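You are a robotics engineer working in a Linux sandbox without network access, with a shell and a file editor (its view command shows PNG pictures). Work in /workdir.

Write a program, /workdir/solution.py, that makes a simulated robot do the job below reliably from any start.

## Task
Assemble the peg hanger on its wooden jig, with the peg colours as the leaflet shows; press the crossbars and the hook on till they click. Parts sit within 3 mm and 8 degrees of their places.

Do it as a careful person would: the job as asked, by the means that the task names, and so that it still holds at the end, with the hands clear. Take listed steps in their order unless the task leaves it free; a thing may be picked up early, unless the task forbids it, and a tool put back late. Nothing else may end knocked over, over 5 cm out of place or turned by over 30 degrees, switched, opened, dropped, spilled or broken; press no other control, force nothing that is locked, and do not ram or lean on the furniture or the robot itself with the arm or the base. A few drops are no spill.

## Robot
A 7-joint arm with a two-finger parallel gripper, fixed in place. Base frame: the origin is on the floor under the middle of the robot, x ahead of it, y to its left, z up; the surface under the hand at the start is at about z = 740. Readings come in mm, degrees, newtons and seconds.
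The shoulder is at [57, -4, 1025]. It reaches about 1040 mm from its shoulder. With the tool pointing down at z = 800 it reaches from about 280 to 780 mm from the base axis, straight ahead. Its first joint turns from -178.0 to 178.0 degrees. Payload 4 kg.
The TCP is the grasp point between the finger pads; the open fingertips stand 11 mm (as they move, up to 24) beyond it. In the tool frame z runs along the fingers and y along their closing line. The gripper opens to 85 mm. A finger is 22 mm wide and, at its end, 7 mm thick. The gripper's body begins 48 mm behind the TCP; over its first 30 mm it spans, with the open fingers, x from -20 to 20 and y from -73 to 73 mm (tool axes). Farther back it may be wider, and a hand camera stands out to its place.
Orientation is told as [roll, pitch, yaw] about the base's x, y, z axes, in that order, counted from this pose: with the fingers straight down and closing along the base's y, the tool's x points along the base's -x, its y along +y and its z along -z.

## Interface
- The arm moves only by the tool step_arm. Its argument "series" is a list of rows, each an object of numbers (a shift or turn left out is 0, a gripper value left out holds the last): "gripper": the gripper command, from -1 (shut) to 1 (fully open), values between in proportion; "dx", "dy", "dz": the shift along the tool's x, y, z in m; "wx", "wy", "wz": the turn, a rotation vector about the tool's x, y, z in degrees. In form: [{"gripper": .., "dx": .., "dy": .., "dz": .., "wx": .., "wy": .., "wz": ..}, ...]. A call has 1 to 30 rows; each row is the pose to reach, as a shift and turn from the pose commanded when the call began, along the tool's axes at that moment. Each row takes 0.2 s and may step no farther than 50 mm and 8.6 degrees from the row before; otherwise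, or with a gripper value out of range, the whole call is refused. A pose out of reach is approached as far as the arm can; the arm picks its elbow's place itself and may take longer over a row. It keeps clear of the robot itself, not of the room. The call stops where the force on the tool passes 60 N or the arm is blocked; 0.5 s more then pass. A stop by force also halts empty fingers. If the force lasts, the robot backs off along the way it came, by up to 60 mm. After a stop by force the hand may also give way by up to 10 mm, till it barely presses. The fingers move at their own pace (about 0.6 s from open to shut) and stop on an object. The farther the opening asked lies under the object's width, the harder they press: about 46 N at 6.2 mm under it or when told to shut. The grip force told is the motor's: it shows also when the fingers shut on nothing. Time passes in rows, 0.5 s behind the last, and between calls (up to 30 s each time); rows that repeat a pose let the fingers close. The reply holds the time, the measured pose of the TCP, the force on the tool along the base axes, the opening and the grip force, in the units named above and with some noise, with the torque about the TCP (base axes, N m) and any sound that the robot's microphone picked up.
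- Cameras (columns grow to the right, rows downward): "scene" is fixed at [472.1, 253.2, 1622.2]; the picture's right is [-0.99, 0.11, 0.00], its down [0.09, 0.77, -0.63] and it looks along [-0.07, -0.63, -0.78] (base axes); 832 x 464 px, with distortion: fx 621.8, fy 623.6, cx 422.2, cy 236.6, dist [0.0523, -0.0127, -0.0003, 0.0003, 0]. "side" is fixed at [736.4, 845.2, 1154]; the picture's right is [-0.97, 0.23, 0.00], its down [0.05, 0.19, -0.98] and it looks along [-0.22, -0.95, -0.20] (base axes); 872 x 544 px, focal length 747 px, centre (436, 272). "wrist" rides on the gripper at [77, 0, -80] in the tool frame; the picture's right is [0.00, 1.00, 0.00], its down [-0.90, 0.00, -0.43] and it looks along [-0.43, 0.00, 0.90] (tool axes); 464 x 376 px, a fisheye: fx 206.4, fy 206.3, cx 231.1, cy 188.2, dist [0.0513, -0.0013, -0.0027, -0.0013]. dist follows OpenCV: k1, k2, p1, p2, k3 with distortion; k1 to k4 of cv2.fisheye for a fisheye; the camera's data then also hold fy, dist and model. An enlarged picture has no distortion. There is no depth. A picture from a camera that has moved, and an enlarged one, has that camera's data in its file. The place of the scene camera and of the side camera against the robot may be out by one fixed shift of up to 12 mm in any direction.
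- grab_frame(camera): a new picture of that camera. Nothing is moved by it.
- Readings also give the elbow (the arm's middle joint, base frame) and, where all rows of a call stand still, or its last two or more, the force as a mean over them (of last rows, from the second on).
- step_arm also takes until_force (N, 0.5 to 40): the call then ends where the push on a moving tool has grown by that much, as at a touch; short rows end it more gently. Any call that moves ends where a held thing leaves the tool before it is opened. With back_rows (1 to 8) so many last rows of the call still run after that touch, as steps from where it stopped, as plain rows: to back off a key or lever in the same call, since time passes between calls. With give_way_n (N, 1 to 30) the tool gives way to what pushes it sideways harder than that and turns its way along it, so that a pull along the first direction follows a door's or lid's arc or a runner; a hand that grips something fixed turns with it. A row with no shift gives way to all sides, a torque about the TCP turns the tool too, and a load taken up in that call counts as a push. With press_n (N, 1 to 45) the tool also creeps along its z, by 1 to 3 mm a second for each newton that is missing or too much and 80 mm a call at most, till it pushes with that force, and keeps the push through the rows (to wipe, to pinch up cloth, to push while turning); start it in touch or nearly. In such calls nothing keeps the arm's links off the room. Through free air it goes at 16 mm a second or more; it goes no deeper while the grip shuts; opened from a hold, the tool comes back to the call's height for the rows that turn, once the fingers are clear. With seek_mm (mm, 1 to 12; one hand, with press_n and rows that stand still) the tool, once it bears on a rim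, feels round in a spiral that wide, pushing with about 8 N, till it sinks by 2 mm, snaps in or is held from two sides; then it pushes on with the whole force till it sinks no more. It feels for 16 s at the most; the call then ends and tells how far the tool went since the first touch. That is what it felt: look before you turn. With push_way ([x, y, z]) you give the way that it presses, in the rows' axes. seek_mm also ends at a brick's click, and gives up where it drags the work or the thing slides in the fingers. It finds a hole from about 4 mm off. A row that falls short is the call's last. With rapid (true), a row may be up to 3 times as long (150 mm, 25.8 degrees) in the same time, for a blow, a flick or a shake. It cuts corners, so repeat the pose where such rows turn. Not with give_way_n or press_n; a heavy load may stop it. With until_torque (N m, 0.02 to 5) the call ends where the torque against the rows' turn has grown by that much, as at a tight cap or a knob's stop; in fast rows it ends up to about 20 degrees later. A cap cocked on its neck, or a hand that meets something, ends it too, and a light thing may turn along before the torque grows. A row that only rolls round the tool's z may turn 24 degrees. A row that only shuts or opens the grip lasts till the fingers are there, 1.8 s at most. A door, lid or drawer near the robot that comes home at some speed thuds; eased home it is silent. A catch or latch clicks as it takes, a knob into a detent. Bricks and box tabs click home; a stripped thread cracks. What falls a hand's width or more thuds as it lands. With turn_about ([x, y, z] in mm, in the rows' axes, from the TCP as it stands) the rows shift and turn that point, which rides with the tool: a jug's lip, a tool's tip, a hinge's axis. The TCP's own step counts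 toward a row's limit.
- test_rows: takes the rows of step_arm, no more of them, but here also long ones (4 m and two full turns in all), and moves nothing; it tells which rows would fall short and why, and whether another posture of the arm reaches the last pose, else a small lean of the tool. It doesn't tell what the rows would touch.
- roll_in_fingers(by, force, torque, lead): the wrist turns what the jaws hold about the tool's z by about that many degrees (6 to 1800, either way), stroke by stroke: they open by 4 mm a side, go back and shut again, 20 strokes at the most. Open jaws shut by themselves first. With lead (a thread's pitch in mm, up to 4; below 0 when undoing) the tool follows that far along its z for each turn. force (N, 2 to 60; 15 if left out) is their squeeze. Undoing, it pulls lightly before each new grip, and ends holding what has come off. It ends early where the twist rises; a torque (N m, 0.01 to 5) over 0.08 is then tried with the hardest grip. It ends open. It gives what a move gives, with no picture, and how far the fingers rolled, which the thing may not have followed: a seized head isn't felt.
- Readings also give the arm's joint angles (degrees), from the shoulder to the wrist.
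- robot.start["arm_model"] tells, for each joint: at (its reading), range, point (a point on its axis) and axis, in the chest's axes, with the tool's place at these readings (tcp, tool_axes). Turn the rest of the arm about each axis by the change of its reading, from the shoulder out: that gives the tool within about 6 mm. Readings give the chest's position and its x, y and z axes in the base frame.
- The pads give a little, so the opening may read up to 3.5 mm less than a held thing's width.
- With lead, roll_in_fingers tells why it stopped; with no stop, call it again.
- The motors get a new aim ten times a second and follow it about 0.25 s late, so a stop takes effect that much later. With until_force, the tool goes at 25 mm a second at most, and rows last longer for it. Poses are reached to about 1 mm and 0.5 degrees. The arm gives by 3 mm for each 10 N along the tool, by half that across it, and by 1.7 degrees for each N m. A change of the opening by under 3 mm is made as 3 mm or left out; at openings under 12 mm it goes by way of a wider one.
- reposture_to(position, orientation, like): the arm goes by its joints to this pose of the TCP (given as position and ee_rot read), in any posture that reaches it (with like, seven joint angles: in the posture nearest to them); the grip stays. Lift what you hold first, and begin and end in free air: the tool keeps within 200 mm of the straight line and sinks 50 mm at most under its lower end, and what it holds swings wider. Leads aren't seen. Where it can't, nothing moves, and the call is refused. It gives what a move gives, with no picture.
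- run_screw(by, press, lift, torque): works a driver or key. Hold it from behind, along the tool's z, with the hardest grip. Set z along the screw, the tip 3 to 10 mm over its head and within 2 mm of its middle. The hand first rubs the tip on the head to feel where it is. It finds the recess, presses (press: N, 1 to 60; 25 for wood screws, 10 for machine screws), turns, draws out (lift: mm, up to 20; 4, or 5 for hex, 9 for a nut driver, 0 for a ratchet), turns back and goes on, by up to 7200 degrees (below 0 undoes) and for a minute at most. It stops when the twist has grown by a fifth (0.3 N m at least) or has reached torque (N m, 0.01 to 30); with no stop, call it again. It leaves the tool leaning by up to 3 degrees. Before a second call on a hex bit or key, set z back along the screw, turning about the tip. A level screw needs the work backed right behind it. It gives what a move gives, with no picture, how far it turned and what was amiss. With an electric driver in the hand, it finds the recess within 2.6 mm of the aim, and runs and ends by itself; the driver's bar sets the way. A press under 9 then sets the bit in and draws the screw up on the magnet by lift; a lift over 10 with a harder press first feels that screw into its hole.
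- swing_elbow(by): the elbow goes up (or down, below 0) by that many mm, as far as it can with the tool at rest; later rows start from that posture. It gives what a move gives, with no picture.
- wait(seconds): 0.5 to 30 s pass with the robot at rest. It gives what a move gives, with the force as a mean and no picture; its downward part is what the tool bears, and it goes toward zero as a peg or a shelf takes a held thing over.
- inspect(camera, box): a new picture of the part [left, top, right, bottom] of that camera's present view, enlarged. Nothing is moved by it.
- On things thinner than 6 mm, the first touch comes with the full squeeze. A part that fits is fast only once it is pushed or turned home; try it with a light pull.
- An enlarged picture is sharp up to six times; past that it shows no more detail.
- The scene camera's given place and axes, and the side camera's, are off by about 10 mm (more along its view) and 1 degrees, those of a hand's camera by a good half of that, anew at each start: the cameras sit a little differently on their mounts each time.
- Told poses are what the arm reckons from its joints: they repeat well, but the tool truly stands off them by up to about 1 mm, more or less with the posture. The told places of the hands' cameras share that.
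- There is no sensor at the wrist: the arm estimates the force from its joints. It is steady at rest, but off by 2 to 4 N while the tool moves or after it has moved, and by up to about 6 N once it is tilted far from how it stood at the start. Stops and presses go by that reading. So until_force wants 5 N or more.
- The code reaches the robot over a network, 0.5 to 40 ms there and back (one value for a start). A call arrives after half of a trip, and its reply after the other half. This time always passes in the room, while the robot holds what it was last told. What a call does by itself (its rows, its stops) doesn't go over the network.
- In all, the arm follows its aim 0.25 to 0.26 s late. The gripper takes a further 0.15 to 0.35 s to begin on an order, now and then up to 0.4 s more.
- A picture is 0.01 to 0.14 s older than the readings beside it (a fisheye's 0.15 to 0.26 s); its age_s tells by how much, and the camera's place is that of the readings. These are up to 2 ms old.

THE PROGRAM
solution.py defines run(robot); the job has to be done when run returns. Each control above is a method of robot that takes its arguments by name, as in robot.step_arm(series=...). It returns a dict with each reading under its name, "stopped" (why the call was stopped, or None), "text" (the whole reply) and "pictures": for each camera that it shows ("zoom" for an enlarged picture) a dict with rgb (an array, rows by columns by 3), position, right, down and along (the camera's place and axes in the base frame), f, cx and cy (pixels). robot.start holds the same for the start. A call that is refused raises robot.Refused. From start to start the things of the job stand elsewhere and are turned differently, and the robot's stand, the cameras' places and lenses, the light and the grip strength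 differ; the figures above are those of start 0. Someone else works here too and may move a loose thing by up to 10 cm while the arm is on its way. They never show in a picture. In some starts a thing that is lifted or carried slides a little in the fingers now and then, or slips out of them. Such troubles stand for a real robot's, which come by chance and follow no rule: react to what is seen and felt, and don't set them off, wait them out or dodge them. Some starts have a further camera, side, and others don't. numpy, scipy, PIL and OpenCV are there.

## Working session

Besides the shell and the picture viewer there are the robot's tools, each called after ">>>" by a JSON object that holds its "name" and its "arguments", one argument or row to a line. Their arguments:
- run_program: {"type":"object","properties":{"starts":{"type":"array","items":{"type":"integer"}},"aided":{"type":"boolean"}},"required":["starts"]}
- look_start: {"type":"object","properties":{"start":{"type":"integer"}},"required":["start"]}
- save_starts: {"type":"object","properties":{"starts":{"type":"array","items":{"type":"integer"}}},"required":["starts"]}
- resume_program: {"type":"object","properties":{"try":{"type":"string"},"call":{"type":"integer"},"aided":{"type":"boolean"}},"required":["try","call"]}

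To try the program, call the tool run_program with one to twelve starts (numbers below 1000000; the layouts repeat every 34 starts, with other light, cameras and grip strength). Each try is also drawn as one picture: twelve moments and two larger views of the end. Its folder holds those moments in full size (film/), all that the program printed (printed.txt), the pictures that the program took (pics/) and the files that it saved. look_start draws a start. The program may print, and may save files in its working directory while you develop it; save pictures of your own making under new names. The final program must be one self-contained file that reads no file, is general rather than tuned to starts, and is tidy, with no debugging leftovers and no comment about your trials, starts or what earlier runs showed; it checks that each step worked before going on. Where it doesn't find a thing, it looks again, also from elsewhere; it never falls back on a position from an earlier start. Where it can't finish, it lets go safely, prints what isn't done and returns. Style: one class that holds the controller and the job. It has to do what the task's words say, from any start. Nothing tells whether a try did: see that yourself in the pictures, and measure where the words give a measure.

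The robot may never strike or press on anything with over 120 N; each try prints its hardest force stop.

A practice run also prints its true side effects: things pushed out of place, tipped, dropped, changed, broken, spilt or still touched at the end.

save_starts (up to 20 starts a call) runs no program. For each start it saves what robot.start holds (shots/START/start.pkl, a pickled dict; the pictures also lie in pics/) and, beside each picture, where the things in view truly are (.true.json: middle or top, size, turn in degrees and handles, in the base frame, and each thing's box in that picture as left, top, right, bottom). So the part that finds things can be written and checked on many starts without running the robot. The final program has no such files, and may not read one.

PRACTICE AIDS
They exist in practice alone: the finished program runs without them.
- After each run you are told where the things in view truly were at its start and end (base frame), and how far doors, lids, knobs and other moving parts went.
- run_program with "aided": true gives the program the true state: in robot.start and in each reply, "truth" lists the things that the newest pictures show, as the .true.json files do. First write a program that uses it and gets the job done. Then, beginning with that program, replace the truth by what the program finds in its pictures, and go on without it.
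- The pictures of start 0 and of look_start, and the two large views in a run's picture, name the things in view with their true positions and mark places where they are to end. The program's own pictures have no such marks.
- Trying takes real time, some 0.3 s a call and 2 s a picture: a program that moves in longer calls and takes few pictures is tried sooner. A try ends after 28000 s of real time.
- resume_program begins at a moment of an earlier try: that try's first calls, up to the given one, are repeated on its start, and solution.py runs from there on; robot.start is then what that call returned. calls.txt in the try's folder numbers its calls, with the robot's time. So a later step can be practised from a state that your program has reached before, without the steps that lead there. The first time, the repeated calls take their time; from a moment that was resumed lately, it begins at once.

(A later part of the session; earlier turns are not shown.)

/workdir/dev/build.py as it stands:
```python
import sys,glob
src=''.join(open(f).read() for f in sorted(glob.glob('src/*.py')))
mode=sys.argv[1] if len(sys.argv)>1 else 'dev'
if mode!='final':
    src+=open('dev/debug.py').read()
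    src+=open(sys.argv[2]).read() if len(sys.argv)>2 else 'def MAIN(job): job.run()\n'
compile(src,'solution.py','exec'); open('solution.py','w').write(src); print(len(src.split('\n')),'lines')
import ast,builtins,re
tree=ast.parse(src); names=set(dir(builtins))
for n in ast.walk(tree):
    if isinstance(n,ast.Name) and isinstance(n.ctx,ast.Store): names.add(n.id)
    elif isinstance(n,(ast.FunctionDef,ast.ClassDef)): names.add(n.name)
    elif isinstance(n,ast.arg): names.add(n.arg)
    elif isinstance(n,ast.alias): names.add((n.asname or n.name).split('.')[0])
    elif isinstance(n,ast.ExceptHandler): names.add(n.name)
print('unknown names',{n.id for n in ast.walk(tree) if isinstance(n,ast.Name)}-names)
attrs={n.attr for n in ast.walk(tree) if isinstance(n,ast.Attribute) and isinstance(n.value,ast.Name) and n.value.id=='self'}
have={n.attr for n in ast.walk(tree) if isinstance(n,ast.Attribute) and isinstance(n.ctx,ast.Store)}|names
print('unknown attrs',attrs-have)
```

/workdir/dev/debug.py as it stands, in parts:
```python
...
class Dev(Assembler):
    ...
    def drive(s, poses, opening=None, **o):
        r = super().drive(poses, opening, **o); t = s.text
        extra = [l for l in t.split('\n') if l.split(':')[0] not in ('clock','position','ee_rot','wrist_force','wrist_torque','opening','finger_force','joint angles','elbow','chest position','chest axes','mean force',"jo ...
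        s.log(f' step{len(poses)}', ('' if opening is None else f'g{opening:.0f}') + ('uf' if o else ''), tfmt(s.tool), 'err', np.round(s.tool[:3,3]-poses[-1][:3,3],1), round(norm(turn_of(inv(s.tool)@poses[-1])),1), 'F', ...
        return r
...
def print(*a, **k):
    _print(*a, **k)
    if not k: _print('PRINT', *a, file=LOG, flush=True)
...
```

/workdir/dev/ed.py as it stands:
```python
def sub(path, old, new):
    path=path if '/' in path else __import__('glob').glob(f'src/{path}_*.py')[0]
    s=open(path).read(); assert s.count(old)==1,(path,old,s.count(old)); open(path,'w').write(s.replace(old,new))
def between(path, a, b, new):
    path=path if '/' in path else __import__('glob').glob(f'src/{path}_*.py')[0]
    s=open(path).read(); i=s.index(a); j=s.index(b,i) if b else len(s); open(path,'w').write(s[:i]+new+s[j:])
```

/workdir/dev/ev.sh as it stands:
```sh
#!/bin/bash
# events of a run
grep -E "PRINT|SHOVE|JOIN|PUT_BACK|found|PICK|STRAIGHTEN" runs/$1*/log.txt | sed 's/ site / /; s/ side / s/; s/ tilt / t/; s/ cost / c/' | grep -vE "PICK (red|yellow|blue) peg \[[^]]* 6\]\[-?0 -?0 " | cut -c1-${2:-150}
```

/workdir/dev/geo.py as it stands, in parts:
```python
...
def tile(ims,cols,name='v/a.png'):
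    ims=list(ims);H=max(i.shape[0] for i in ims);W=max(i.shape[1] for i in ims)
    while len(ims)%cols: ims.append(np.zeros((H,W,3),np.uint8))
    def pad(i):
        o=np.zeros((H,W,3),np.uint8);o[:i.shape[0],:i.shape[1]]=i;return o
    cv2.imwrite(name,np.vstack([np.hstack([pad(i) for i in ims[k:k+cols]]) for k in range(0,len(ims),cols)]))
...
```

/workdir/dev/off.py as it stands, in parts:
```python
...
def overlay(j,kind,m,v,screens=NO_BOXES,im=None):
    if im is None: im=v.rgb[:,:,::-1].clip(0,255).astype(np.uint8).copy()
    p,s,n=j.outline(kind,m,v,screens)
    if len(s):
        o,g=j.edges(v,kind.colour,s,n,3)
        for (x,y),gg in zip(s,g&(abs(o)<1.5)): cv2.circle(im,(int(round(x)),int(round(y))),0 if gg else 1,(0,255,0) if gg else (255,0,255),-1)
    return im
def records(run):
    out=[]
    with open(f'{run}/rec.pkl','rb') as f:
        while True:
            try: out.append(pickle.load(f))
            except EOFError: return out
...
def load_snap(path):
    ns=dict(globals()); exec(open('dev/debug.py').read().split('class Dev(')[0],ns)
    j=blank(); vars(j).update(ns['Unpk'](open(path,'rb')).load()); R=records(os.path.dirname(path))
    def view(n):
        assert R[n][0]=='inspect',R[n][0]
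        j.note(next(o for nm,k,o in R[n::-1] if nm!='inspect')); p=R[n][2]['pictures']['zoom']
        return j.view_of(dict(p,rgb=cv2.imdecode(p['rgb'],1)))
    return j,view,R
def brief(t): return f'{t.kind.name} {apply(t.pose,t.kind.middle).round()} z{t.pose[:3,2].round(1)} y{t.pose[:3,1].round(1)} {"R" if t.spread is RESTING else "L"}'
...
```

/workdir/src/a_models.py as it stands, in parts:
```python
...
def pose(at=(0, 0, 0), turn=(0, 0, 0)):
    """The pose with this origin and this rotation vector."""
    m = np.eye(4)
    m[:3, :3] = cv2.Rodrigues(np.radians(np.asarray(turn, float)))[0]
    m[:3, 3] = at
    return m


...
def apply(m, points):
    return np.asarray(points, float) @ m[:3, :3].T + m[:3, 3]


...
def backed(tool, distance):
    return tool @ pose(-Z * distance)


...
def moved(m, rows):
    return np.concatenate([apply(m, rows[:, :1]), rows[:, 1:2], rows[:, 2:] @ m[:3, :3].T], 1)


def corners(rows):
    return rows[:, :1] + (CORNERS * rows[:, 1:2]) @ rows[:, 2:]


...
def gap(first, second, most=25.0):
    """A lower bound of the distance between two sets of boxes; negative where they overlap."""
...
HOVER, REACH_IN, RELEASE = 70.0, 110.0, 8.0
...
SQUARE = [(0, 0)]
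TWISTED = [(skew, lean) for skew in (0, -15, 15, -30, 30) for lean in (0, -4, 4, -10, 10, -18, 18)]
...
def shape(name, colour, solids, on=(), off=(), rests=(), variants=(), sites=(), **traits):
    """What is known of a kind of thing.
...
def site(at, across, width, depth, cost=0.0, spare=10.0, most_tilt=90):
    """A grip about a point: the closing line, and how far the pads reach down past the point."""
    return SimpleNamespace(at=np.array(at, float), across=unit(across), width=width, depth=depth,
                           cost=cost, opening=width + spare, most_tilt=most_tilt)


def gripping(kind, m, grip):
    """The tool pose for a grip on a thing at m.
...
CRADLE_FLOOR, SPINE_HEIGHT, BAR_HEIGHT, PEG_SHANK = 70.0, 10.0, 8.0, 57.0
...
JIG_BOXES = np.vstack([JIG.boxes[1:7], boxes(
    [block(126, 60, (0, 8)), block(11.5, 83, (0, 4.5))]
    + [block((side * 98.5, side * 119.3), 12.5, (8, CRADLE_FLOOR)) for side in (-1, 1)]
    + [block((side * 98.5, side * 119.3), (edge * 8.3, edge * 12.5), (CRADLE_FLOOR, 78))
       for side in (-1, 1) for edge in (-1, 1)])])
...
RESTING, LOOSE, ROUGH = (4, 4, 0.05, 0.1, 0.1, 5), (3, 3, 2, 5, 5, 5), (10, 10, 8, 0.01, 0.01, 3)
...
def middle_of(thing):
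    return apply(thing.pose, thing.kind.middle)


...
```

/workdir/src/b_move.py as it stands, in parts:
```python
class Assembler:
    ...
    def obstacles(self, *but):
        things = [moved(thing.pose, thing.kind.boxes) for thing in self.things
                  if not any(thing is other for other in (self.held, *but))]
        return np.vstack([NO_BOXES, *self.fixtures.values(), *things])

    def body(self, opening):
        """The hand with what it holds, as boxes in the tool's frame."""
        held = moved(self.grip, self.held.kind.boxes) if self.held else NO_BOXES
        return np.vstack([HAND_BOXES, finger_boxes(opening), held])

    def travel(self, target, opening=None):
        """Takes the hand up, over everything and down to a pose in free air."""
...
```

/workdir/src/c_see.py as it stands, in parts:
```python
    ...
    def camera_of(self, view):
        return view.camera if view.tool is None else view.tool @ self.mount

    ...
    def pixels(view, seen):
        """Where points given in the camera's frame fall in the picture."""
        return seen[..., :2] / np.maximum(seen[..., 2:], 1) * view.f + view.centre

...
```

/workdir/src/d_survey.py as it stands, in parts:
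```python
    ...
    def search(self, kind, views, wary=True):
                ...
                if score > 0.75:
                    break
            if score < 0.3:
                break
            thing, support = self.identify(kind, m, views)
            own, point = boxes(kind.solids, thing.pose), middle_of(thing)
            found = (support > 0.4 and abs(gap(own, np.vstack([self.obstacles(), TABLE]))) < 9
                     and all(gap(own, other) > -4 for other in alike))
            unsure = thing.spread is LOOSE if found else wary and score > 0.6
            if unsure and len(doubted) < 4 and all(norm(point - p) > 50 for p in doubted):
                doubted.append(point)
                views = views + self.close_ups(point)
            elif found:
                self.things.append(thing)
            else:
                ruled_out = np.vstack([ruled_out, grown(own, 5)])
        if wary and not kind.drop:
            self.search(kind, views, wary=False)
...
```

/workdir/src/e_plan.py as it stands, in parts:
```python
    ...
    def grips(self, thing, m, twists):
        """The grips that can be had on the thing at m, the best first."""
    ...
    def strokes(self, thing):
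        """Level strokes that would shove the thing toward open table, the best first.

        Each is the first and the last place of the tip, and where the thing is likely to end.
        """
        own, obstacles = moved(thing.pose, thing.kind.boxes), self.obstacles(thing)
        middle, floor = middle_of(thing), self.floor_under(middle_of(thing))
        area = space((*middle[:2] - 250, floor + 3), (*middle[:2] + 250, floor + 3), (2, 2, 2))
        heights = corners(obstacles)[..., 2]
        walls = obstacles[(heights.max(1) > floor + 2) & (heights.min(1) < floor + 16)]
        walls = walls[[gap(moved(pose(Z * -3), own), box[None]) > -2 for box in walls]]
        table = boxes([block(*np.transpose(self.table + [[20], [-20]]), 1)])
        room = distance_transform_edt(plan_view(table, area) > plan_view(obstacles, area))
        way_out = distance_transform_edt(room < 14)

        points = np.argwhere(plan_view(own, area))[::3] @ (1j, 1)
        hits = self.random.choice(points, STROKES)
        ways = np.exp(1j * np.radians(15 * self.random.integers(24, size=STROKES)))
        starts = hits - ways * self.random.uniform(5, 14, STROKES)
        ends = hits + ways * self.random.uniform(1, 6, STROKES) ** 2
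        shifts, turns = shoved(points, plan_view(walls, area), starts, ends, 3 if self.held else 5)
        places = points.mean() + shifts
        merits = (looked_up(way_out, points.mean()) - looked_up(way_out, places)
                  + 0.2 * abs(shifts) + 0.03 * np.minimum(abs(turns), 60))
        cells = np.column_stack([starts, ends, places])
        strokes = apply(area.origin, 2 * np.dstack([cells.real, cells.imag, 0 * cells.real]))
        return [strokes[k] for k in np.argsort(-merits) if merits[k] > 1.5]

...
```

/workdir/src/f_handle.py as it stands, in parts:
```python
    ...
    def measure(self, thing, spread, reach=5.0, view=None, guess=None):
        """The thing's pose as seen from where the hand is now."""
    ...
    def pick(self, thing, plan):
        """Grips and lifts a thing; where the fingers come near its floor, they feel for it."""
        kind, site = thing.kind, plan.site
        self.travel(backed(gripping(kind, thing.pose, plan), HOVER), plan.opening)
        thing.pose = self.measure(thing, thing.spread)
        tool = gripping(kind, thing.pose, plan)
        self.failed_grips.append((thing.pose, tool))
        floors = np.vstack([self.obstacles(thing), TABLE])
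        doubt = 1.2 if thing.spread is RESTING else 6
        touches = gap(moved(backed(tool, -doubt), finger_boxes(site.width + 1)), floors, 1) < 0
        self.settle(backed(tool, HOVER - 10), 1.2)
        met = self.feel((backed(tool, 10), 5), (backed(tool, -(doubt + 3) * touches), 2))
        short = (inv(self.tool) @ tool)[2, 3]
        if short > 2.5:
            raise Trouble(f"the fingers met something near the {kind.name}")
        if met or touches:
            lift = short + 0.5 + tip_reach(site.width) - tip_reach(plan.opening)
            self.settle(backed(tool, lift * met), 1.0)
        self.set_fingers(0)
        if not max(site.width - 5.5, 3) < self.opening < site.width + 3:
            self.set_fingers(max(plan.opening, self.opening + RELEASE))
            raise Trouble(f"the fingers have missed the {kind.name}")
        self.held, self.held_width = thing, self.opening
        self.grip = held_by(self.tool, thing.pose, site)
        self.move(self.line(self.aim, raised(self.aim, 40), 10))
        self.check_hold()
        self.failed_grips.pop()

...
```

```bash
cd /workdir && bash dev/ev.sh 061_start448 150 | sed -n '9,200p' | grep -v "found hook" | head -80
```

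```text
PRINT the arm was stopped on its way (stopped in row 1: the held thing left the tool; the commanded pose is now the measured one)
#140   found crossbar [275.1 -0.2 0][-0 0 90]
#140 PICK crossbar [275.1 -0.2 0][-0 0 90] [0 0 4] w 19 s1 t0 0 0 c0 -> [-75 0 80][0 0 90]
PRINT the peg does not touch the crossbar
#263 JOIN
#263 PUT_BACK
#287 PICK spine [-5.6 17.1 73.3][0.8 -2.3 -8] [-38 0 5] w 16 s1 t0 0 0 c1 -> [0 0 70][0 0 0]
PRINT a red peg is out of its seat
#333   found red peg [49.1 -25.9 20.2][81.7 74.3 -67.9]
#333 PICK yellow peg [239 52.3 -0][0 0 -0.4] [0 0 62] w 12 s1 t0 0 0 c22 -> [0 0 0][0 0 0]
#340 SHOVE red peg rake [46 -58 14] [-0.1 -1 -0.2] [32.4 -44.8 90.4] psi 0 lean 0 [18 -18 0] -> [60 -74 11]
PRINT the arm was stopped on its way (stopped in row 6: the held thing left the tool; the commanded pose is now the measured one)
#384   found red peg [49.2 -25.8 20.1][81.8 74.2 -67.8]
#384   found yellow peg [166.8 20.6 4.6][-109.5 -3.9 141.8]
#384 JOIN
#384 PICK spine [0 0 70][0 0 0] [-38 0 5] w 16 s1 t0 0 0 c5 -> [272 32 0][0 0 90]
#396 PICK red peg [49.2 -25.8 20.1][81.8 74.2 -67.8] [0 0 62] w 12 s1 t4 0 4 c82 -> [145 132 5][-123.9 0 130.6]
#409 PUT_BACK
#427 PICK spine [271.8 30.8 0][-0 0 90] [-38 0 5] w 16 s1 t0 0 0 c0 -> [0 0 70][0 0 0]
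#479   found red peg [146.1 131 5][-123.6 0.6 130.3]
#479   found yellow peg [166.5 20.5 4.7][-105.4 -9.6 138.1]
#479 PICK red peg [146.1 131 5][-123.6 0.6 130.3] [0 0 62] w 12 s-1 t-32 0 18 c80 -> [272 72 0][-0 -0 -150]
#493 PICK red peg [272.4 72.2 0][-0 -0 -149.8] [0 0 62] w 12 s1 t0 0 0 c0 -> [75 -33 51][0 0 0]
#494 STRAIGHTEN [63 40 95 117 17 53 -86]
PRINT the red peg is not where it should be
#536   found red peg [288.6 81 5][106.1 30.2 -111.8]
#536   found yellow peg [166.6 20.7 4.9][-105.1 -9.8 138.3]
#536 PICK red peg [288.6 81 5][106.1 30.2 -111.8] [0 0 62] w 12 s1 t32 0 0 c40 -> [272 72 0][-0 -0 -150]
#548 PICK red peg [272.3 71.7 0][-0 0 -150.1] [0 0 62] w 12 s1 t0 0 0 c0 -> [75 -33 51][0 0 0]
#567 JOIN
#567 PICK spine [0 0 70][0 0 0] [-38 0 5] w 16 s1 t0 0 0 c6 -> [272 32 0][0 0 90]
PRINT there is no way to take the yellow peg
#592 PUT_BACK
#610 PICK spine [271.4 30.1 0][0 -0 89.9] [-38 0 5] w 16 s1 t0 0 0 c0 -> [0 0 70][0 0 0]
#664   found yellow peg [166.7 20.5 4.6][-110 -3 142.3]
#664 PICK blue peg [173.3 71.4 -0][-0 0 0.6] [0 0 62] w 12 s1 t0 0 0 c22 -> [0 0 0][0 0 0]
PRINT there is no way to take the yellow peg
#707   found yellow peg [166.6 20.4 4.2][-109.8 -3.2 142.4]
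#707 JOIN
PRINT there is no way to take the spine
#708 PUT_BACK
#732 PICK spine [-0.1 -0.5 70.8][-0.9 -0.1 0.2] [-38 0 5] w 16 s-1 t0 0 0 c1 -> [0 0 70][0 0 0]
#785   found yellow peg [166.7 20.4 4.4][-109.5 -3.7 141.8]
#785 PICK blue peg [271.9 71.8 -0][-0 -0 0.3] [0 0 62] w 12 s1 t0 0 0 c22 -> [0 0 0][0 0 0]
PRINT there is no way to take the yellow peg
#828   found yellow peg [166.6 20.5 4.7][-109.7 -3.3 142.2]
#828 JOIN
PRINT there is no way to take the spine
#829 PUT_BACK
#853 PICK spine [0.5 -0.7 69.9][-0.1 0.1 0.1] [38 0 5] w 16 s1 t0 0 0 c0 -> [0 0 70][0 0 0]
#936   found yellow peg [166.7 20.7 4.2][-105.2 -9.4 138.7]
#936 PICK blue peg [272.2 71.9 0][-0 0 -0.3] [0 0 62] w 12 s1 t0 0 0 c22 -> [0 0 0][0 0 0]
PRINT there is no way to take the yellow peg
#985   found yellow peg [166.6 20.4 4.4][-108.9 -4 142]
#985 PICK blue peg [271.8 71.6 0][-0 0 0.7] [0 0 62] w 12 s1 t0 0 0 c22 -> [0 0 0][0 0 0]
PRINT there is no way to take the yellow peg
#1034   found yellow peg [166.7 20.4 4.2][-109.3 -3.7 142]
#1034 JOIN
PRINT there is no way to take the spine
PRINT Not done: yellow peg, yellow peg, yellow peg, yellow peg, blue peg, blue peg, blue peg, blue peg, hook
PRINT calls 1035 cpu 290 clock 1852.0
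```

```bash
cd /workdir && cat > /tmp/v.py <<'E'
exec(open('dev/off.py').read())
ims=[]
j,view,R=load_snap('runs/061_start446/snap489.pkl')
t=[t for t in j.things if t.kind.drop and not t.seated][0]
v=view(491); S=np.vstack([j.obstacles(t), moved(j.tool, j.body(j.opening))]); ims.append(overlay(j,t.kind,t.pose,v,S))
def crops(j,view,R,t,a,b,k):
    out=[]
    for n in range(a,b):
        if R[n][0]=='inspect':
            v=view(n); c=j.pixels(v,apply(inv(j.camera_of(v)),middle_of(t))); sc=v.f/norm(j.camera_of(v)[:3,3]-middle_of(t)); h=int(60*sc)
            if (c>30).all() and (c<np.array(v.rgb.shape[1::-1])-30).all():
                im=overlay(j,t.kind,t.pose,v,j.obstacles(t)); x,y=c.astype(int); im=im[max(0,y-h):y+h,max(0,x-h):x+h]; out.append(cv2.resize(im,None,fx=225/h,fy=225/h))
    return out[-k:]
ims+=crops(j,view,R,t,465,490,2)
j,view,R=load_snap('runs/061_start448/snap384.pkl')
t=[t for t in j.things if t.kind.colour=='yellow' and t.spread is LOOSE][0]; print(brief(t))
ims+=crops(j,view,R,t,350,385,3)
tile(ims,3)
E
python /tmp/v.py
```

```text
yellow peg [135 20 13] z[-1 -0 0.3] y[0 -1 -0] L
```

View /workdir/v/a.png

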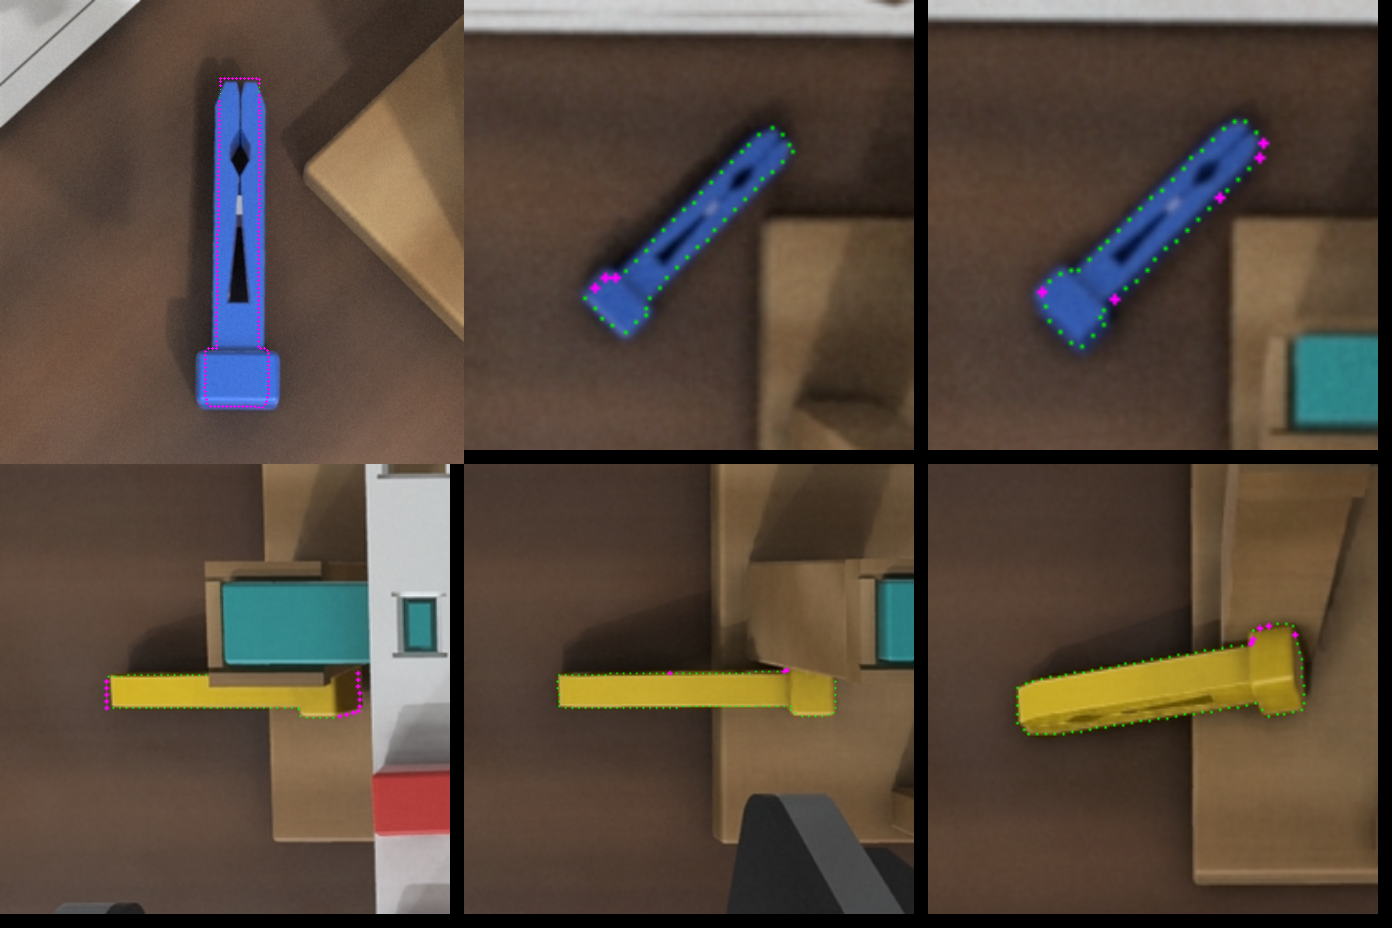

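```bash
cd /workdir && ls runs/061_start448/snap*.pkl | tr '\n' ' ' | sed 's/runs.061_start448.//g'; cat > /tmp/v.py <<'E'
exec(open('dev/off.py').read())
j,view,R=load_snap('runs/061_start448/snap664.pkl')
t=[t for t in j.things if t.kind.colour=='yellow' and t.spread is LOOSE][0]; print(brief(t)); print(j.table, len(j.failed_grips))
print([brief(t) for t in j.things if not t.seated and abs(t.pose[2,3]-6)>1])
for tw in (SQUARE,TWISTED):
    print([(round(g.cost),g.site.at.round(),g.site.width,g.tilt,g.skew,g.lean) for g in j.grips(t,t.pose,tw)][:10])
own=moved(t.pose,t.kind.boxes); O=j.obstacles(t)
roof = O[corners(O)[..., 2].min(1) > corners(own)[..., 2].max()]
print([round(gap(moved(pose(Z * h), own), roof),1) for h in range(8,100,8)])
print([(round(gap(own,b[None]),1),b[0].round()) for b in O if gap(own,b[None])<10])
print(len(j.strokes(t)))
E
python /tmp/v.py
```

```text
snap1034.pkl snap115.pkl snap140.pkl snap161.pkl snap183.pkl snap201.pkl snap219.pkl snap240.pkl snap256.pkl snap287.pkl snap333.pkl snap342.pkl snap384.pkl snap396.pkl snap409.pkl snap427.pkl snap45.pkl snap479.pkl snap499.pkl snap536.pkl snap567.pkl snap579.pkl snap592.pkl snap61.pkl snap610.pkl snap664.pkl snap677.pkl snap707.pkl snap708.pkl snap732.pkl snap785.pkl snap798.pkl snap82.pkl snap828.pkl snap829.pkl snap853.pkl snap936.pkl snap949.pkl snap985.pkl snap998.pkl yellow peg [135 20 13] z[-1 -0 0.3] y[0 -1 -0] L
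[[-412 -312]
 [372 172]] 0
['hook [-342 -36 8] z[0.5 -0.9 -0] y[0.1 0.1 -1] L', 'yellow peg [135 20 13] z[-1 -0 0.3] y[0 -1 -0] L', 'blue peg [173 71 33] z[0 0 1] y[-0 1 -0] R']
[]
[]
[np.float64(22.2), np.float64(20.5), np.float64(17.2), np.float64(9.2), np.float64(1.2), np.float64(0.2), np.float64(0.3), np.float64(0.5), np.float64(5.0), np.float64(11.0), np.float64(17.7), np.float64(21.7)]
[(np.float64(1.6), array([0, 0, 4])), (np.float64(0.2), array([109, 0, 39]))]
0
```

```bash
cd /workdir && grep -B32 -A3 "does not touch" runs/061_start448/log.txt | cut -c1-165
```

```text
#224  step3 g0 [-305 9.4 76.6] psi 180 lean 0 err [0.4 -0.1 -0.4] 0.2 F [1 0 0] op 11.6  
#225  step7  [-305.2 9.8 116.6] psi 180 lean 0 err [0.3 0.3 -0.4] 0.2 F [1 -2 0] op 11.6  
#225 INSERT red peg
#226  step16  [75.5 49.4 174.4] psi 180 lean 0 err [0.1 -0.6 -0.2] 0.2 F [2 -1 0] op 11.6  
#227  fit149 red peg v1 sup 0.94 [-0.2 0.4 71.3][180 0.1 -0.2] d [0.1 0.4 0.7] [-0 0.1 0.1]
#228  step3  [75.2 50.2 168.2] psi 180 lean 0 err [-0.2 -0.1 -0.1] 0.2 F [0 -1 0] op 11.6  
#229  step16 uf [75.1 49.8 158.5] psi 180 lean 0 err [-0.3 -0.5 11.2] 0.2 F [1 -1 1] op 11.6 stopped in row 11: the force on the tool chan ["stopped in row 11: the f
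#230  step3  [75.4 50.4 163.5] psi -180 lean 0 err [0.4 0.1 -0] 0.5 F [1 0 0] op 11.6  
#231  fit150 red peg v1 sup 0.94 [-0.4 0.7 70.5][179.7 0.1 0.4] d [-0.1 -0 0] [0 -0 0]
#231  fit151 crossbar v1 sup 0.95 [74.7 -0.7 80][0 -0 90.2] d [-0.3 -0.7 0] [0 0 0.2]
#232  step3  [74.8 67.9 162.7] psi -180 lean 0 err [0.2 0.2 0.2] 0.3 F [1 0 0] op 11.6  
#233  step7 uf [74.6 68.1 157.3] psi -180 lean 0 err [0 0.4 0.2] 0.3 F [1 -1 1] op 11.6  
#234  fit152 crossbar v1 sup 0.96 [74.9 -0.5 80.1][0.1 -0.1 90.2] d [0.2 0.1 0.1] [0.1 -0 -0.1]
#235  step4 uf [74.6 67.4 154.8] psi -180 lean 0 err [0 -0.3 -0.1] 0.3 F [0 -1 0] op 11.6  
#236  fit153 crossbar v1 sup 0.96 [74.9 -0.9 80][0 -0 90.2] d [0.2 -0.3 -0] [0.1 -0 -0]
#237  step16 uf [74.4 68.2 121.4] psi -180 lean 0 err [-0.2 0.5 -0.1] 0.3 F [1 -2 0] op 11.6  
#237   in at [-0.5 0.4 19.9][-0.1 0.2 0.1]
#238  step3 g20 [74.3 68.1 121.4] psi -180 lean 0 err [-0.3 0.4 -0.1] 0.3 F [1 -2 0] op 19.7  
#239  step7  [74.7 68.7 191.8] psi -180 lean 0 err [0.3 0.4 0.4] 0.0 F [-1 0 1] op 19.7  
#240  fit154 red peg v1 sup 0.98 [74.5 67.4 31.6][0.2 -0.1 -0.5] d [0.1 -0 0.6] [0.2 -0.1 -0.7]
#240 PICK yellow peg [-185 10.1 6][0 -0 0] site [0 0 62] w 12 side -1 tilt 0 0 0 cost 0 -> [0 -68 51][0 0 0]
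#241  step10 g21 [-185.2 9.8 147.1] psi 180 lean 0 err [-0.2 -0.2 0.1] 0.1 F [0 -2 -1] op 19.7  
#242  fit155 yellow peg v1 sup 0.74 [-185 9.8 6][0 -0 -0] d [-0 -0.3 0] [-0 -0 -0.1]
#243  step3  [-184.5 9.8 137.7] psi 180 lean 0 err [0.5 0.1 0.7] 0.1 F [0 -1 1] op 19.7  
#244  step18 uf [-185.2 9.9 77] psi 180 lean 0 err [-0.2 0.2 -0] 0.1 F [0 0 0] op 19.7  
#245  step3 g0 [-185.3 10 77.1] psi 180 lean 0 err [-0.3 0.3 0.1] 0.1 F [0 0 1] op 11.6  
#246  step7  [-185 9.9 117.6] psi 180 lean 0 err [0.1 0.2 0.6] 0.1 F [0 -2 0] op 11.6  
#246 INSERT yellow peg
#247  step11  [0.1 -50 174.6] psi 180 lean 0 err [0.4 0 -0.5] 0.0 F [1 -1 1] op 11.6  
#248  fit156 yellow peg v1 sup 0.94 [0.3 0.2 71][-179.9 -0.1 -0.1] d [0 0.3 -0.1] [0.1 -0.1 0]
#249  step3  [0.1 -49.9 167.4] psi 180 lean 0 err [0.4 -0.2 -0.6] 0.1 F [0 -1 1] op 11.6  
#250  step16 uf [-0.6 -49.7 146.8] psi 180 lean 0 err [-0.3 -0 -0.2] 0.1 F [1 -1 1] op 8.2  
PRINT the peg does not touch the crossbar
#251  step8  [-0.8 -49.5 207] psi 180 lean 0 err [-0.2 0.2 0.2] 0.0 F [1 0 0] op 8.2  
#251 SET_DOWN
#252  step12  [251.5 52.9 110.4] psi 180 lean 0 err [-0.2 0.6 -0.6] 0.1 F [0 -2 -1] op 8.2  
```

```bash
cd /workdir && cat > /tmp/v.py <<'E'
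exec(open('dev/off.py').read())
R=records('runs/061_start448')
for n in (249,250,251): print(n,R[n][2].get('text','')[:700].replace('\n',' | '),R[n][2].get('heard'),R[n][2].get('finger_force'))
j,view,R=load_snap('runs/061_start448/snap240.pkl')
ims=[view(n).rgb[:,:,::-1].clip(0,255).astype(np.uint8) for n in range(248,264) if R[n][0]=='inspect']
tile(ims,4)
E
python /tmp/v.py; grep -B12 -A3 "does not touch\|JOIN" runs/051_start409/log.txt | head -50 | cut -c1-165
```

```text
249 clock: 423.4 | position: [502.1, -395.8, 906.9] | ee_rot: [0.0, -0.1, -135.0] | wrist_force: [0.4, -1.0, 1.3] | mean force: [0.31, -1.12, 1.13] | wrist_torque: [0.15, 0.04, -0.09] | opening: 11.6 | finger_force: 36.0 | joint angles: [-52.2, 47.1, -22.2, 64.1, 17.0, 71.8, 76.2] | elbow: [243.1, -246.0, 1312.9] | joints allow a turn about the tool's z of: [290.0, -120.0] | chest position: [0.1, -0.0, 1024.7] | chest axes: [[1.0, 0.0, 0.0], [0.0, 1.0, 0.0], [0.0, 0.0, 1.0]] None 36.0
250 clock: 427.2 | position: [501.5, -396.1, 886.3] | ee_rot: [0.0, -0.1, -135.0] | wrist_force: [0.7, -0.7, 1.0] | mean force: [0.74, -0.72, 0.9] | wrist_torque: [0.07, 0.04, -0.1] | opening: 8.2 | finger_force: 35.5 | joint angles: [-53.0, 48.5, -23.5, 65.9, 18.7, 69.2, 75.0] | elbow: [244.0, -253.9, 1306.1] | joints allow a turn about the tool's z of: [290.0, -120.0] | chest position: [0.1, -0.0, 1024.7] | chest axes: [[1.0, 0.0, 0.0], [0.0, 1.0, 0.0], [0.0, 0.0, 1.0]] None 35.5
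251 clock: 429.3 | position: [501.2, -396.1, 946.5] | ee_rot: [0.0, -0.1, -135.0] | wrist_force: [0.6, -0.2, 0.3] | mean force: [0.39, -0.1, 0.5] | wrist_torque: [0.08, 0.03, -0.22] | opening: 8.2 | finger_force: 35.3 | joint angles: [-52.7, 45.4, -23.9, 60.1, 17.3, 77.6, 76.5] | elbow: [236.1, -240.9, 1322.0] | joints allow a turn about the tool's z of: [280.0, -110.0] | chest position: [0.1, -0.0, 1024.7] | chest axes: [[1.0, 0.0, 0.0], [0.0, 1.0, 0.0], [0.0, 0.0, 1.0]] None 35.3
#292  step9  [74.3 -49.4 224.4] psi -180 lean 0 err [-0.2 0.1 -0.8] 0.0 F [0 0 0] op 12.1  
#292 SET_DOWN
#293  step10  [209.2 51.9 108.2] psi -179 lean 6 err [0.4 -0.3 -0.4] 0.3 F [-1 -2 0] op 11.5  
#294  step18 uf [208.5 52 64.6] psi -179 lean 6 err [-0.3 -0.1 0] 0.3 F [1 -2 1] op 11.5  
#295  step2  [208.6 52.1 64.6] psi -179 lean 6 err [0.1 0.1 0.3] 0.0 F [0 -2 1] op 11.5  
#296  step3 g20 [208.6 52.1 64.6] psi -179 lean 6 err [0.1 0.1 0.3] 0.0 F [0 -2 1] op 20.5  
#297  step8  [201.2 50.6 134.2] psi -179 lean 6 err [0.1 -0 0] 0.0 F [0 0 0] op 20.5  
#297 REVIEW
#299  step32 g85 [-16.4 30.1 248.3] psi 0 lean 15 err [-0.1 0.1 0.6] 0.2 F [-2 -1 -1] op 85.2  
#301  step20 g85 [-0.2 66.2 243.2] psi 90 lean 20 err [-0.2 1.2 -0.2] 0.2 F [0 -2 -1] op 85.2  
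#303  step20 g85 [16.2 29.1 247.3] psi -180 lean 15 err [-0.1 -0.9 -0.4] 0.3 F [0 -1 0] op 85.2  
#304  fit347 spine v3 sup 0.00 [0 0 70][0 0 0] d [0 0 0] [0 0 0]
#304 JOIN
#304 PUT_BACK
#305  step21 g85 [330 95.7 224.9] psi 90 lean 25 err [-0 -0.3 -0.1] 0.3 F [-1 -1 0] op 85.2  
#307  step8 g85 [379.7 -93.8 225.4] psi 90 lean 25 err [-0.3 0.2 0.4] 0.2 F [-1 0 -2] op 85.2  
```

View /workdir/v/a.png

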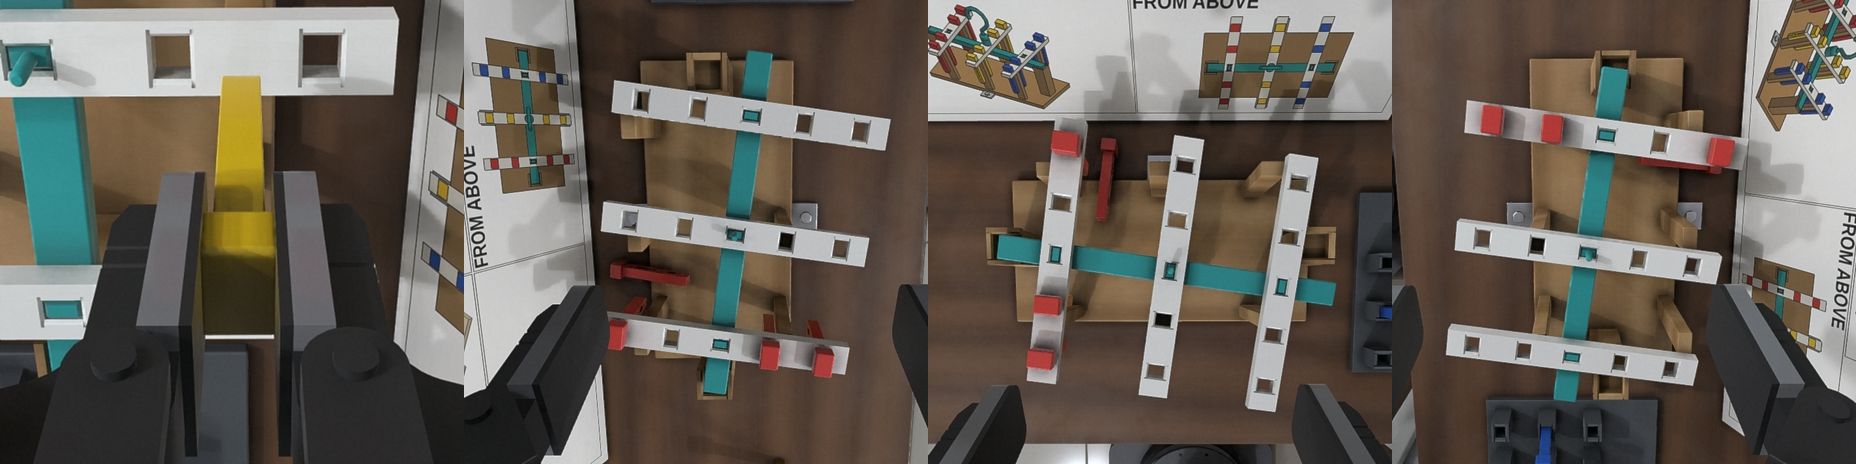

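```bash
cd /workdir && cat > /tmp/e.py <<'E'
exec(open('dev/ed.py').read())
sub('a','''(edge * 8.3, edge * 12.5), (CRADLE_FLOOR, 78))''','''(edge * 8.3, edge * 12.5), (8, 78))''')
sub('e','''gap(moved(pose(Z * -3), own), box[None]) > -2''','''gap(moved(pose(Z * -6), own), box[None]) > -2''')
sub('d','''            unsure = thing.spread is LOOSE if found else wary and score > 0.6
''','''            unsure = (thing.spread is LOOSE or kind.drop) if found else wary and score > 0.6
''')
sub('f','''        kind, site = thing.kind, plan.site
        self.travel(backed(gripping(kind, thing.pose, plan), HOVER), plan.opening)
        thing.pose = self.measure(thing, thing.spread)
        tool = gripping(kind, thing.pose, plan)
        self.failed_grips.append((thing.pose, tool))
''','''        kind, site, tool = thing.kind, plan.site, gripping(thing.kind, thing.pose, plan)
        self.failed_grips.append((thing.pose, tool))
        self.travel(backed(tool, HOVER), plan.opening)
        thing.pose = self.measure(thing, thing.spread)
        tool = gripping(kind, thing.pose, plan)
''')
E
python /tmp/e.py; cat dev/m_surv.py dev/resume.py; cat > /tmp/v.py <<'E'
exec(open('dev/off.py').read())
j,view,R=load_snap('runs/061_start448/snap664.pkl')
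t=[t for t in j.things if t.kind.colour=='yellow' and t.spread is LOOSE][0]; print(brief(t))
print(len(j.strokes(t)))
j.fixtures['jig']=JIG_BOXES
for tw in (SQUARE,TWISTED):
    print([(round(g.cost),g.site.at.round(),g.site.width,g.tilt,g.skew,g.lean) for g in j.grips(t,t.pose,tw)][:10])
print(len(j.strokes(t)))
E
python /tmp/v.py; ls runs/061_start446/snap4*
```

```text
def MAIN(job):
    global SETBACKS
    SETBACKS=6
    restore(job,SNAP); carry_on(job,survey=True)
"""python dev/resume.py SNAPFILE MAIN.py : dev build with that snapshot embedded as SNAP"""
import sys,base64,zlib,subprocess
blob=base64.b64encode(zlib.compress(open(sys.argv[1],'rb').read())).decode()
open('/tmp/main.py','w').write(f'SNAP = "{blob}"\n'+open(sys.argv[2]).read())
subprocess.run([sys.executable,'dev/build.py','dev','/tmp/main.py'])
yellow peg [135 20 13] z[-1 -0 0.3] y[0 -1 -0] L
656
[(52, array([0, 0, 26]), 8, 0, 0, 0), (52, array([0, 0, 26]), 8, 0, 0, 0), (62, array([0, 0, 26]), 8, -4, 0, 0), (62, array([0, 0, 26]), 8, 4, 0, 0)]
[(52, array([0, 0, 26]), 8, 0, 0, 0), (52, array([0, 0, 26]), 8, 0, 0, 0), (58, array([0, 0, 12]), 8, 4, -15, 0), (58, array([0, 0, 26]), 8, -4, -15, 0), (58, array([0, 0, 26]), 8, 4, -15, 0), (59, array([0, 0, 26]), 8, 0, -15, 0), (59, array([0, 0, 26]), 8, 0, -15, 0), (60, array([0, 0, 26]), 8, 0, 0, 4), (60, array([0, 0, 26]), 8, 0, 0, -4), (60, array([0, 0, 12]), 8, -4, -15, 0)]
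673
runs/061_start446/snap417.pkl
runs/061_start446/snap420.pkl
runs/061_start446/snap445.pkl
runs/061_start446/snap45.pkl
runs/061_start446/snap456.pkl
runs/061_start446/snap464.pkl
runs/061_start446/snap489.pkl
runs/061_start446/snap492.pkl
```

```bash
cd /workdir && python dev/resume.py runs/061_start446/snap464.pkl dev/m_surv.py
```

```text
1924 lines
unknown names set()
unknown attrs set()
```

>>> {"name": "resume_program", "arguments": {
  "try": "061_start446",
  "call": 464
}}

```text
start 446: the program ran to its end; ended at 1090 s after 105 calls; force stops 0; side effects: none; picture: runs/062_start446/film.png
truly, at the start (base frame, mm): hanger spine middle [803.0, -317.0, 754.0], turned 132.0 degrees; red peg middle [308.0, -590.0, 779.0], turned -135.0 degrees; red peg middle [308.0, -534.0, 779.0], turned -135.0 degrees; red peg middle [280.0, -675.0, 779.0], turned -135.0 degrees; red peg middle [280.0, -619.0, 779.0], turned -135.0 degrees; yellow peg middle [223.0, -619.0, 779.0], turned -135.0 degrees; yellow peg middle [364.0, -590.0, 779.0], turned -135.0 degrees; yellow peg middle [280.0, -562.0, 779.0], turned -135.0 degrees; yellow peg middle [308.0, -647.0, 779.0], turned -135.0 degrees; blue peg middle [336.0, -619.0, 779.0], turned -135.0 degrees; blue peg middle [251.0, -590.0, 779.0], turned -135.0 degrees; blue peg middle [336.0, -562.0, 779.0], turned -135.0 degrees; blue peg middle [251.0, -647.0, 779.0], turned -135.0 degrees; white crossbar middle [411.0, -371.0, 744.0], turned -40.0 degrees; white crossbar middle [562.0, -308.0, 744.0], turned -134.0 degrees; white crossbar middle [609.0, -265.0, 744.0], turned -118.0 degrees
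truly, at the end (base frame, mm): hanger spine middle [502.0, -467.0, 824.0], turned 45.0 degrees; red peg middle [579.0, -438.0, 805.0], turned -135.0 degrees; red peg middle [603.0, -462.0, 805.0], turned -135.0 degrees; red peg middle [507.0, -366.0, 805.0], turned -135.0 degrees; red peg middle [532.0, -390.0, 805.0], turned -137.0 degrees; yellow peg middle [479.0, -444.0, 805.0], turned -135.0 degrees; yellow peg middle [550.0, -515.0, 805.0], turned -135.0 degrees; yellow peg middle [526.0, -490.0, 805.0], turned -135.0 degrees; yellow peg middle [454.0, -419.0, 805.0], turned -135.0 degrees; blue peg middle [401.0, -473.0, 805.0], turned 45.0 degrees; blue peg middle [472.0, -544.0, 805.0], turned 45.0 degrees; blue peg middle [497.0, -568.0, 805.0], turned -135.0 degrees; blue peg middle [426.0, -497.0, 805.0], turned -133.0 degrees; white crossbar middle [502.0, -467.0, 824.0], turned 45.0 degrees; white crossbar middle [555.0, -414.0, 824.0], turned -135.0 degrees; white crossbar middle [449.0, -520.0, 824.0], turned -135.0 degrees
The hanger is assembled.
calls 104 cpu 20 clock 1090.1
```

```bash
cd /workdir && python dev/resume.py runs/061_start448/snap342.pkl dev/m_surv.py
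```

```text
1924 lines
unknown names set()
unknown attrs set()
```

>>> {"name": "resume_program", "arguments": {
  "try": "061_start448",
  "call": 342
}}

```text
start 448: the program ran to its end; ended at 1967 s after 715 calls; force stops 0; side effects: none; picture: runs/063_start448/film.png
truly, at the start (base frame, mm): hanger spine middle [747.0, -115.0, 754.0], turned 119.0 degrees; red peg middle [272.0, -484.0, 779.0], turned -135.0 degrees; red peg middle [272.0, -428.0, 779.0], turned -135.0 degrees; red peg middle [244.0, -569.0, 779.0], turned -135.0 degrees; red peg middle [244.0, -513.0, 779.0], turned -135.0 degrees; yellow peg middle [188.0, -513.0, 779.0], turned -135.0 degrees; yellow peg middle [329.0, -484.0, 779.0], turned -135.0 degrees; yellow peg middle [244.0, -456.0, 779.0], turned -135.0 degrees; yellow peg middle [272.0, -541.0, 779.0], turned -135.0 degrees; blue peg middle [301.0, -513.0, 779.0], turned -135.0 degrees; blue peg middle [216.0, -484.0, 779.0], turned -135.0 degrees; blue peg middle [301.0, -456.0, 779.0], turned -135.0 degrees; blue peg middle [216.0, -541.0, 779.0], turned -135.0 degrees; white crossbar middle [371.0, -300.0, 744.0], turned -30.0 degrees; white crossbar middle [578.0, -217.0, 744.0], turned 85.0 degrees; white crossbar middle [661.0, -166.0, 744.0], turned -135.0 degrees
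truly, at the end (base frame, mm): hanger spine middle [467.0, -361.0, 824.0], turned 45.0 degrees; red peg middle [543.0, -331.0, 805.0], turned 45.0 degrees; red peg middle [568.0, -356.0, 805.0], turned -135.0 degrees; red peg middle [471.0, -260.0, 805.0], turned -135.0 degrees; red peg middle [496.0, -284.0, 805.0], turned -135.0 degrees; yellow peg middle [443.0, -338.0, 805.0], turned -135.0 degrees; yellow peg middle [419.0, -313.0, 805.0], turned -135.0 degrees; yellow peg middle [515.0, -409.0, 805.0], turned -135.0 degrees; yellow peg middle [490.0, -384.0, 805.0], turned -135.0 degrees; blue peg middle [365.0, -366.0, 805.0], turned 45.0 degrees; blue peg middle [437.0, -438.0, 805.0], turned -135.0 degrees; blue peg middle [462.0, -462.0, 805.0], turned -135.0 degrees; blue peg middle [391.0, -391.0, 805.0], turned -135.0 degrees; white crossbar middle [467.0, -361.0, 824.0], turned 45.0 degrees; white crossbar middle [520.0, -308.0, 824.0], turned 45.0 degrees; white crossbar middle [414.0, -414.0, 824.0], turned -135.0 degrees
the arm was stopped on its way (stopped in row 8: the held thing left the tool; the commanded pose is now the measured one)
the hook is not where it should be
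The hanger is assembled.
calls 714 cpu 177 clock 1967.4
```

```bash
cd /workdir && cat dev/m_drops.py
```

```text
def MAIN(job):
    """practice only: lets go of parts on purpose, to exercise the recovery"""
    global SETBACKS
    SETBACKS=NSET
    rng=np.random.default_rng(SEED+int(abs(job.robot.start['position'][0]*10))); st=SimpleNamespace(armed=False,n=0,lost=0); job.save_fits=False
    step0,insert0,survey0=job.drive,job.insert,job.survey
    def insert(step,seat):
        st.armed=step.tries==1+(step.kind is HOOK) and not step.kind.riders and rng.random()<P.get(step.kind.name.split()[-1],0) and st.n<MOST
        return insert0(step,seat)
    def step(poses,opening=None,**o):
        if not (st.armed and job.held and len(poses)>4): return step0(poses,opening,**o)
        st.armed=False; st.n+=1; poses=poses[:24]; k=int(rng.integers(0,len(poses)-4)); rows=[]
        for i,m in enumerate(poses[:k+3]):
            l=inv(job.aim)@m; rows.append(dict(zip(("dx","dy","dz","wx","wy","wz"),map(float,[*l[:3,3]/1000,*turn_of(l)])),gripper=-0.2 if i>=k else -1.0))
        job.note(job.robot.step_arm(series=rows)); job.aim=job.tool
        print('TESTDROP',job.held.kind.name,(poses[k+1]@job.grip)[:3,3].round()); job.set_fingers(0); return 'test'
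    def survey():
        survey0()
        for kind,n in PARTS.values():
            if job.missing(kind) and job.steps:
                print('LOST',kind.name); PARTS[kind.name]=kind,n-1
                [s for s in job.steps if s.kind is kind and not s.thing][-1].tries=TRIES
    job.drive,job.insert,job.survey=step,insert,survey
    job.run()
```

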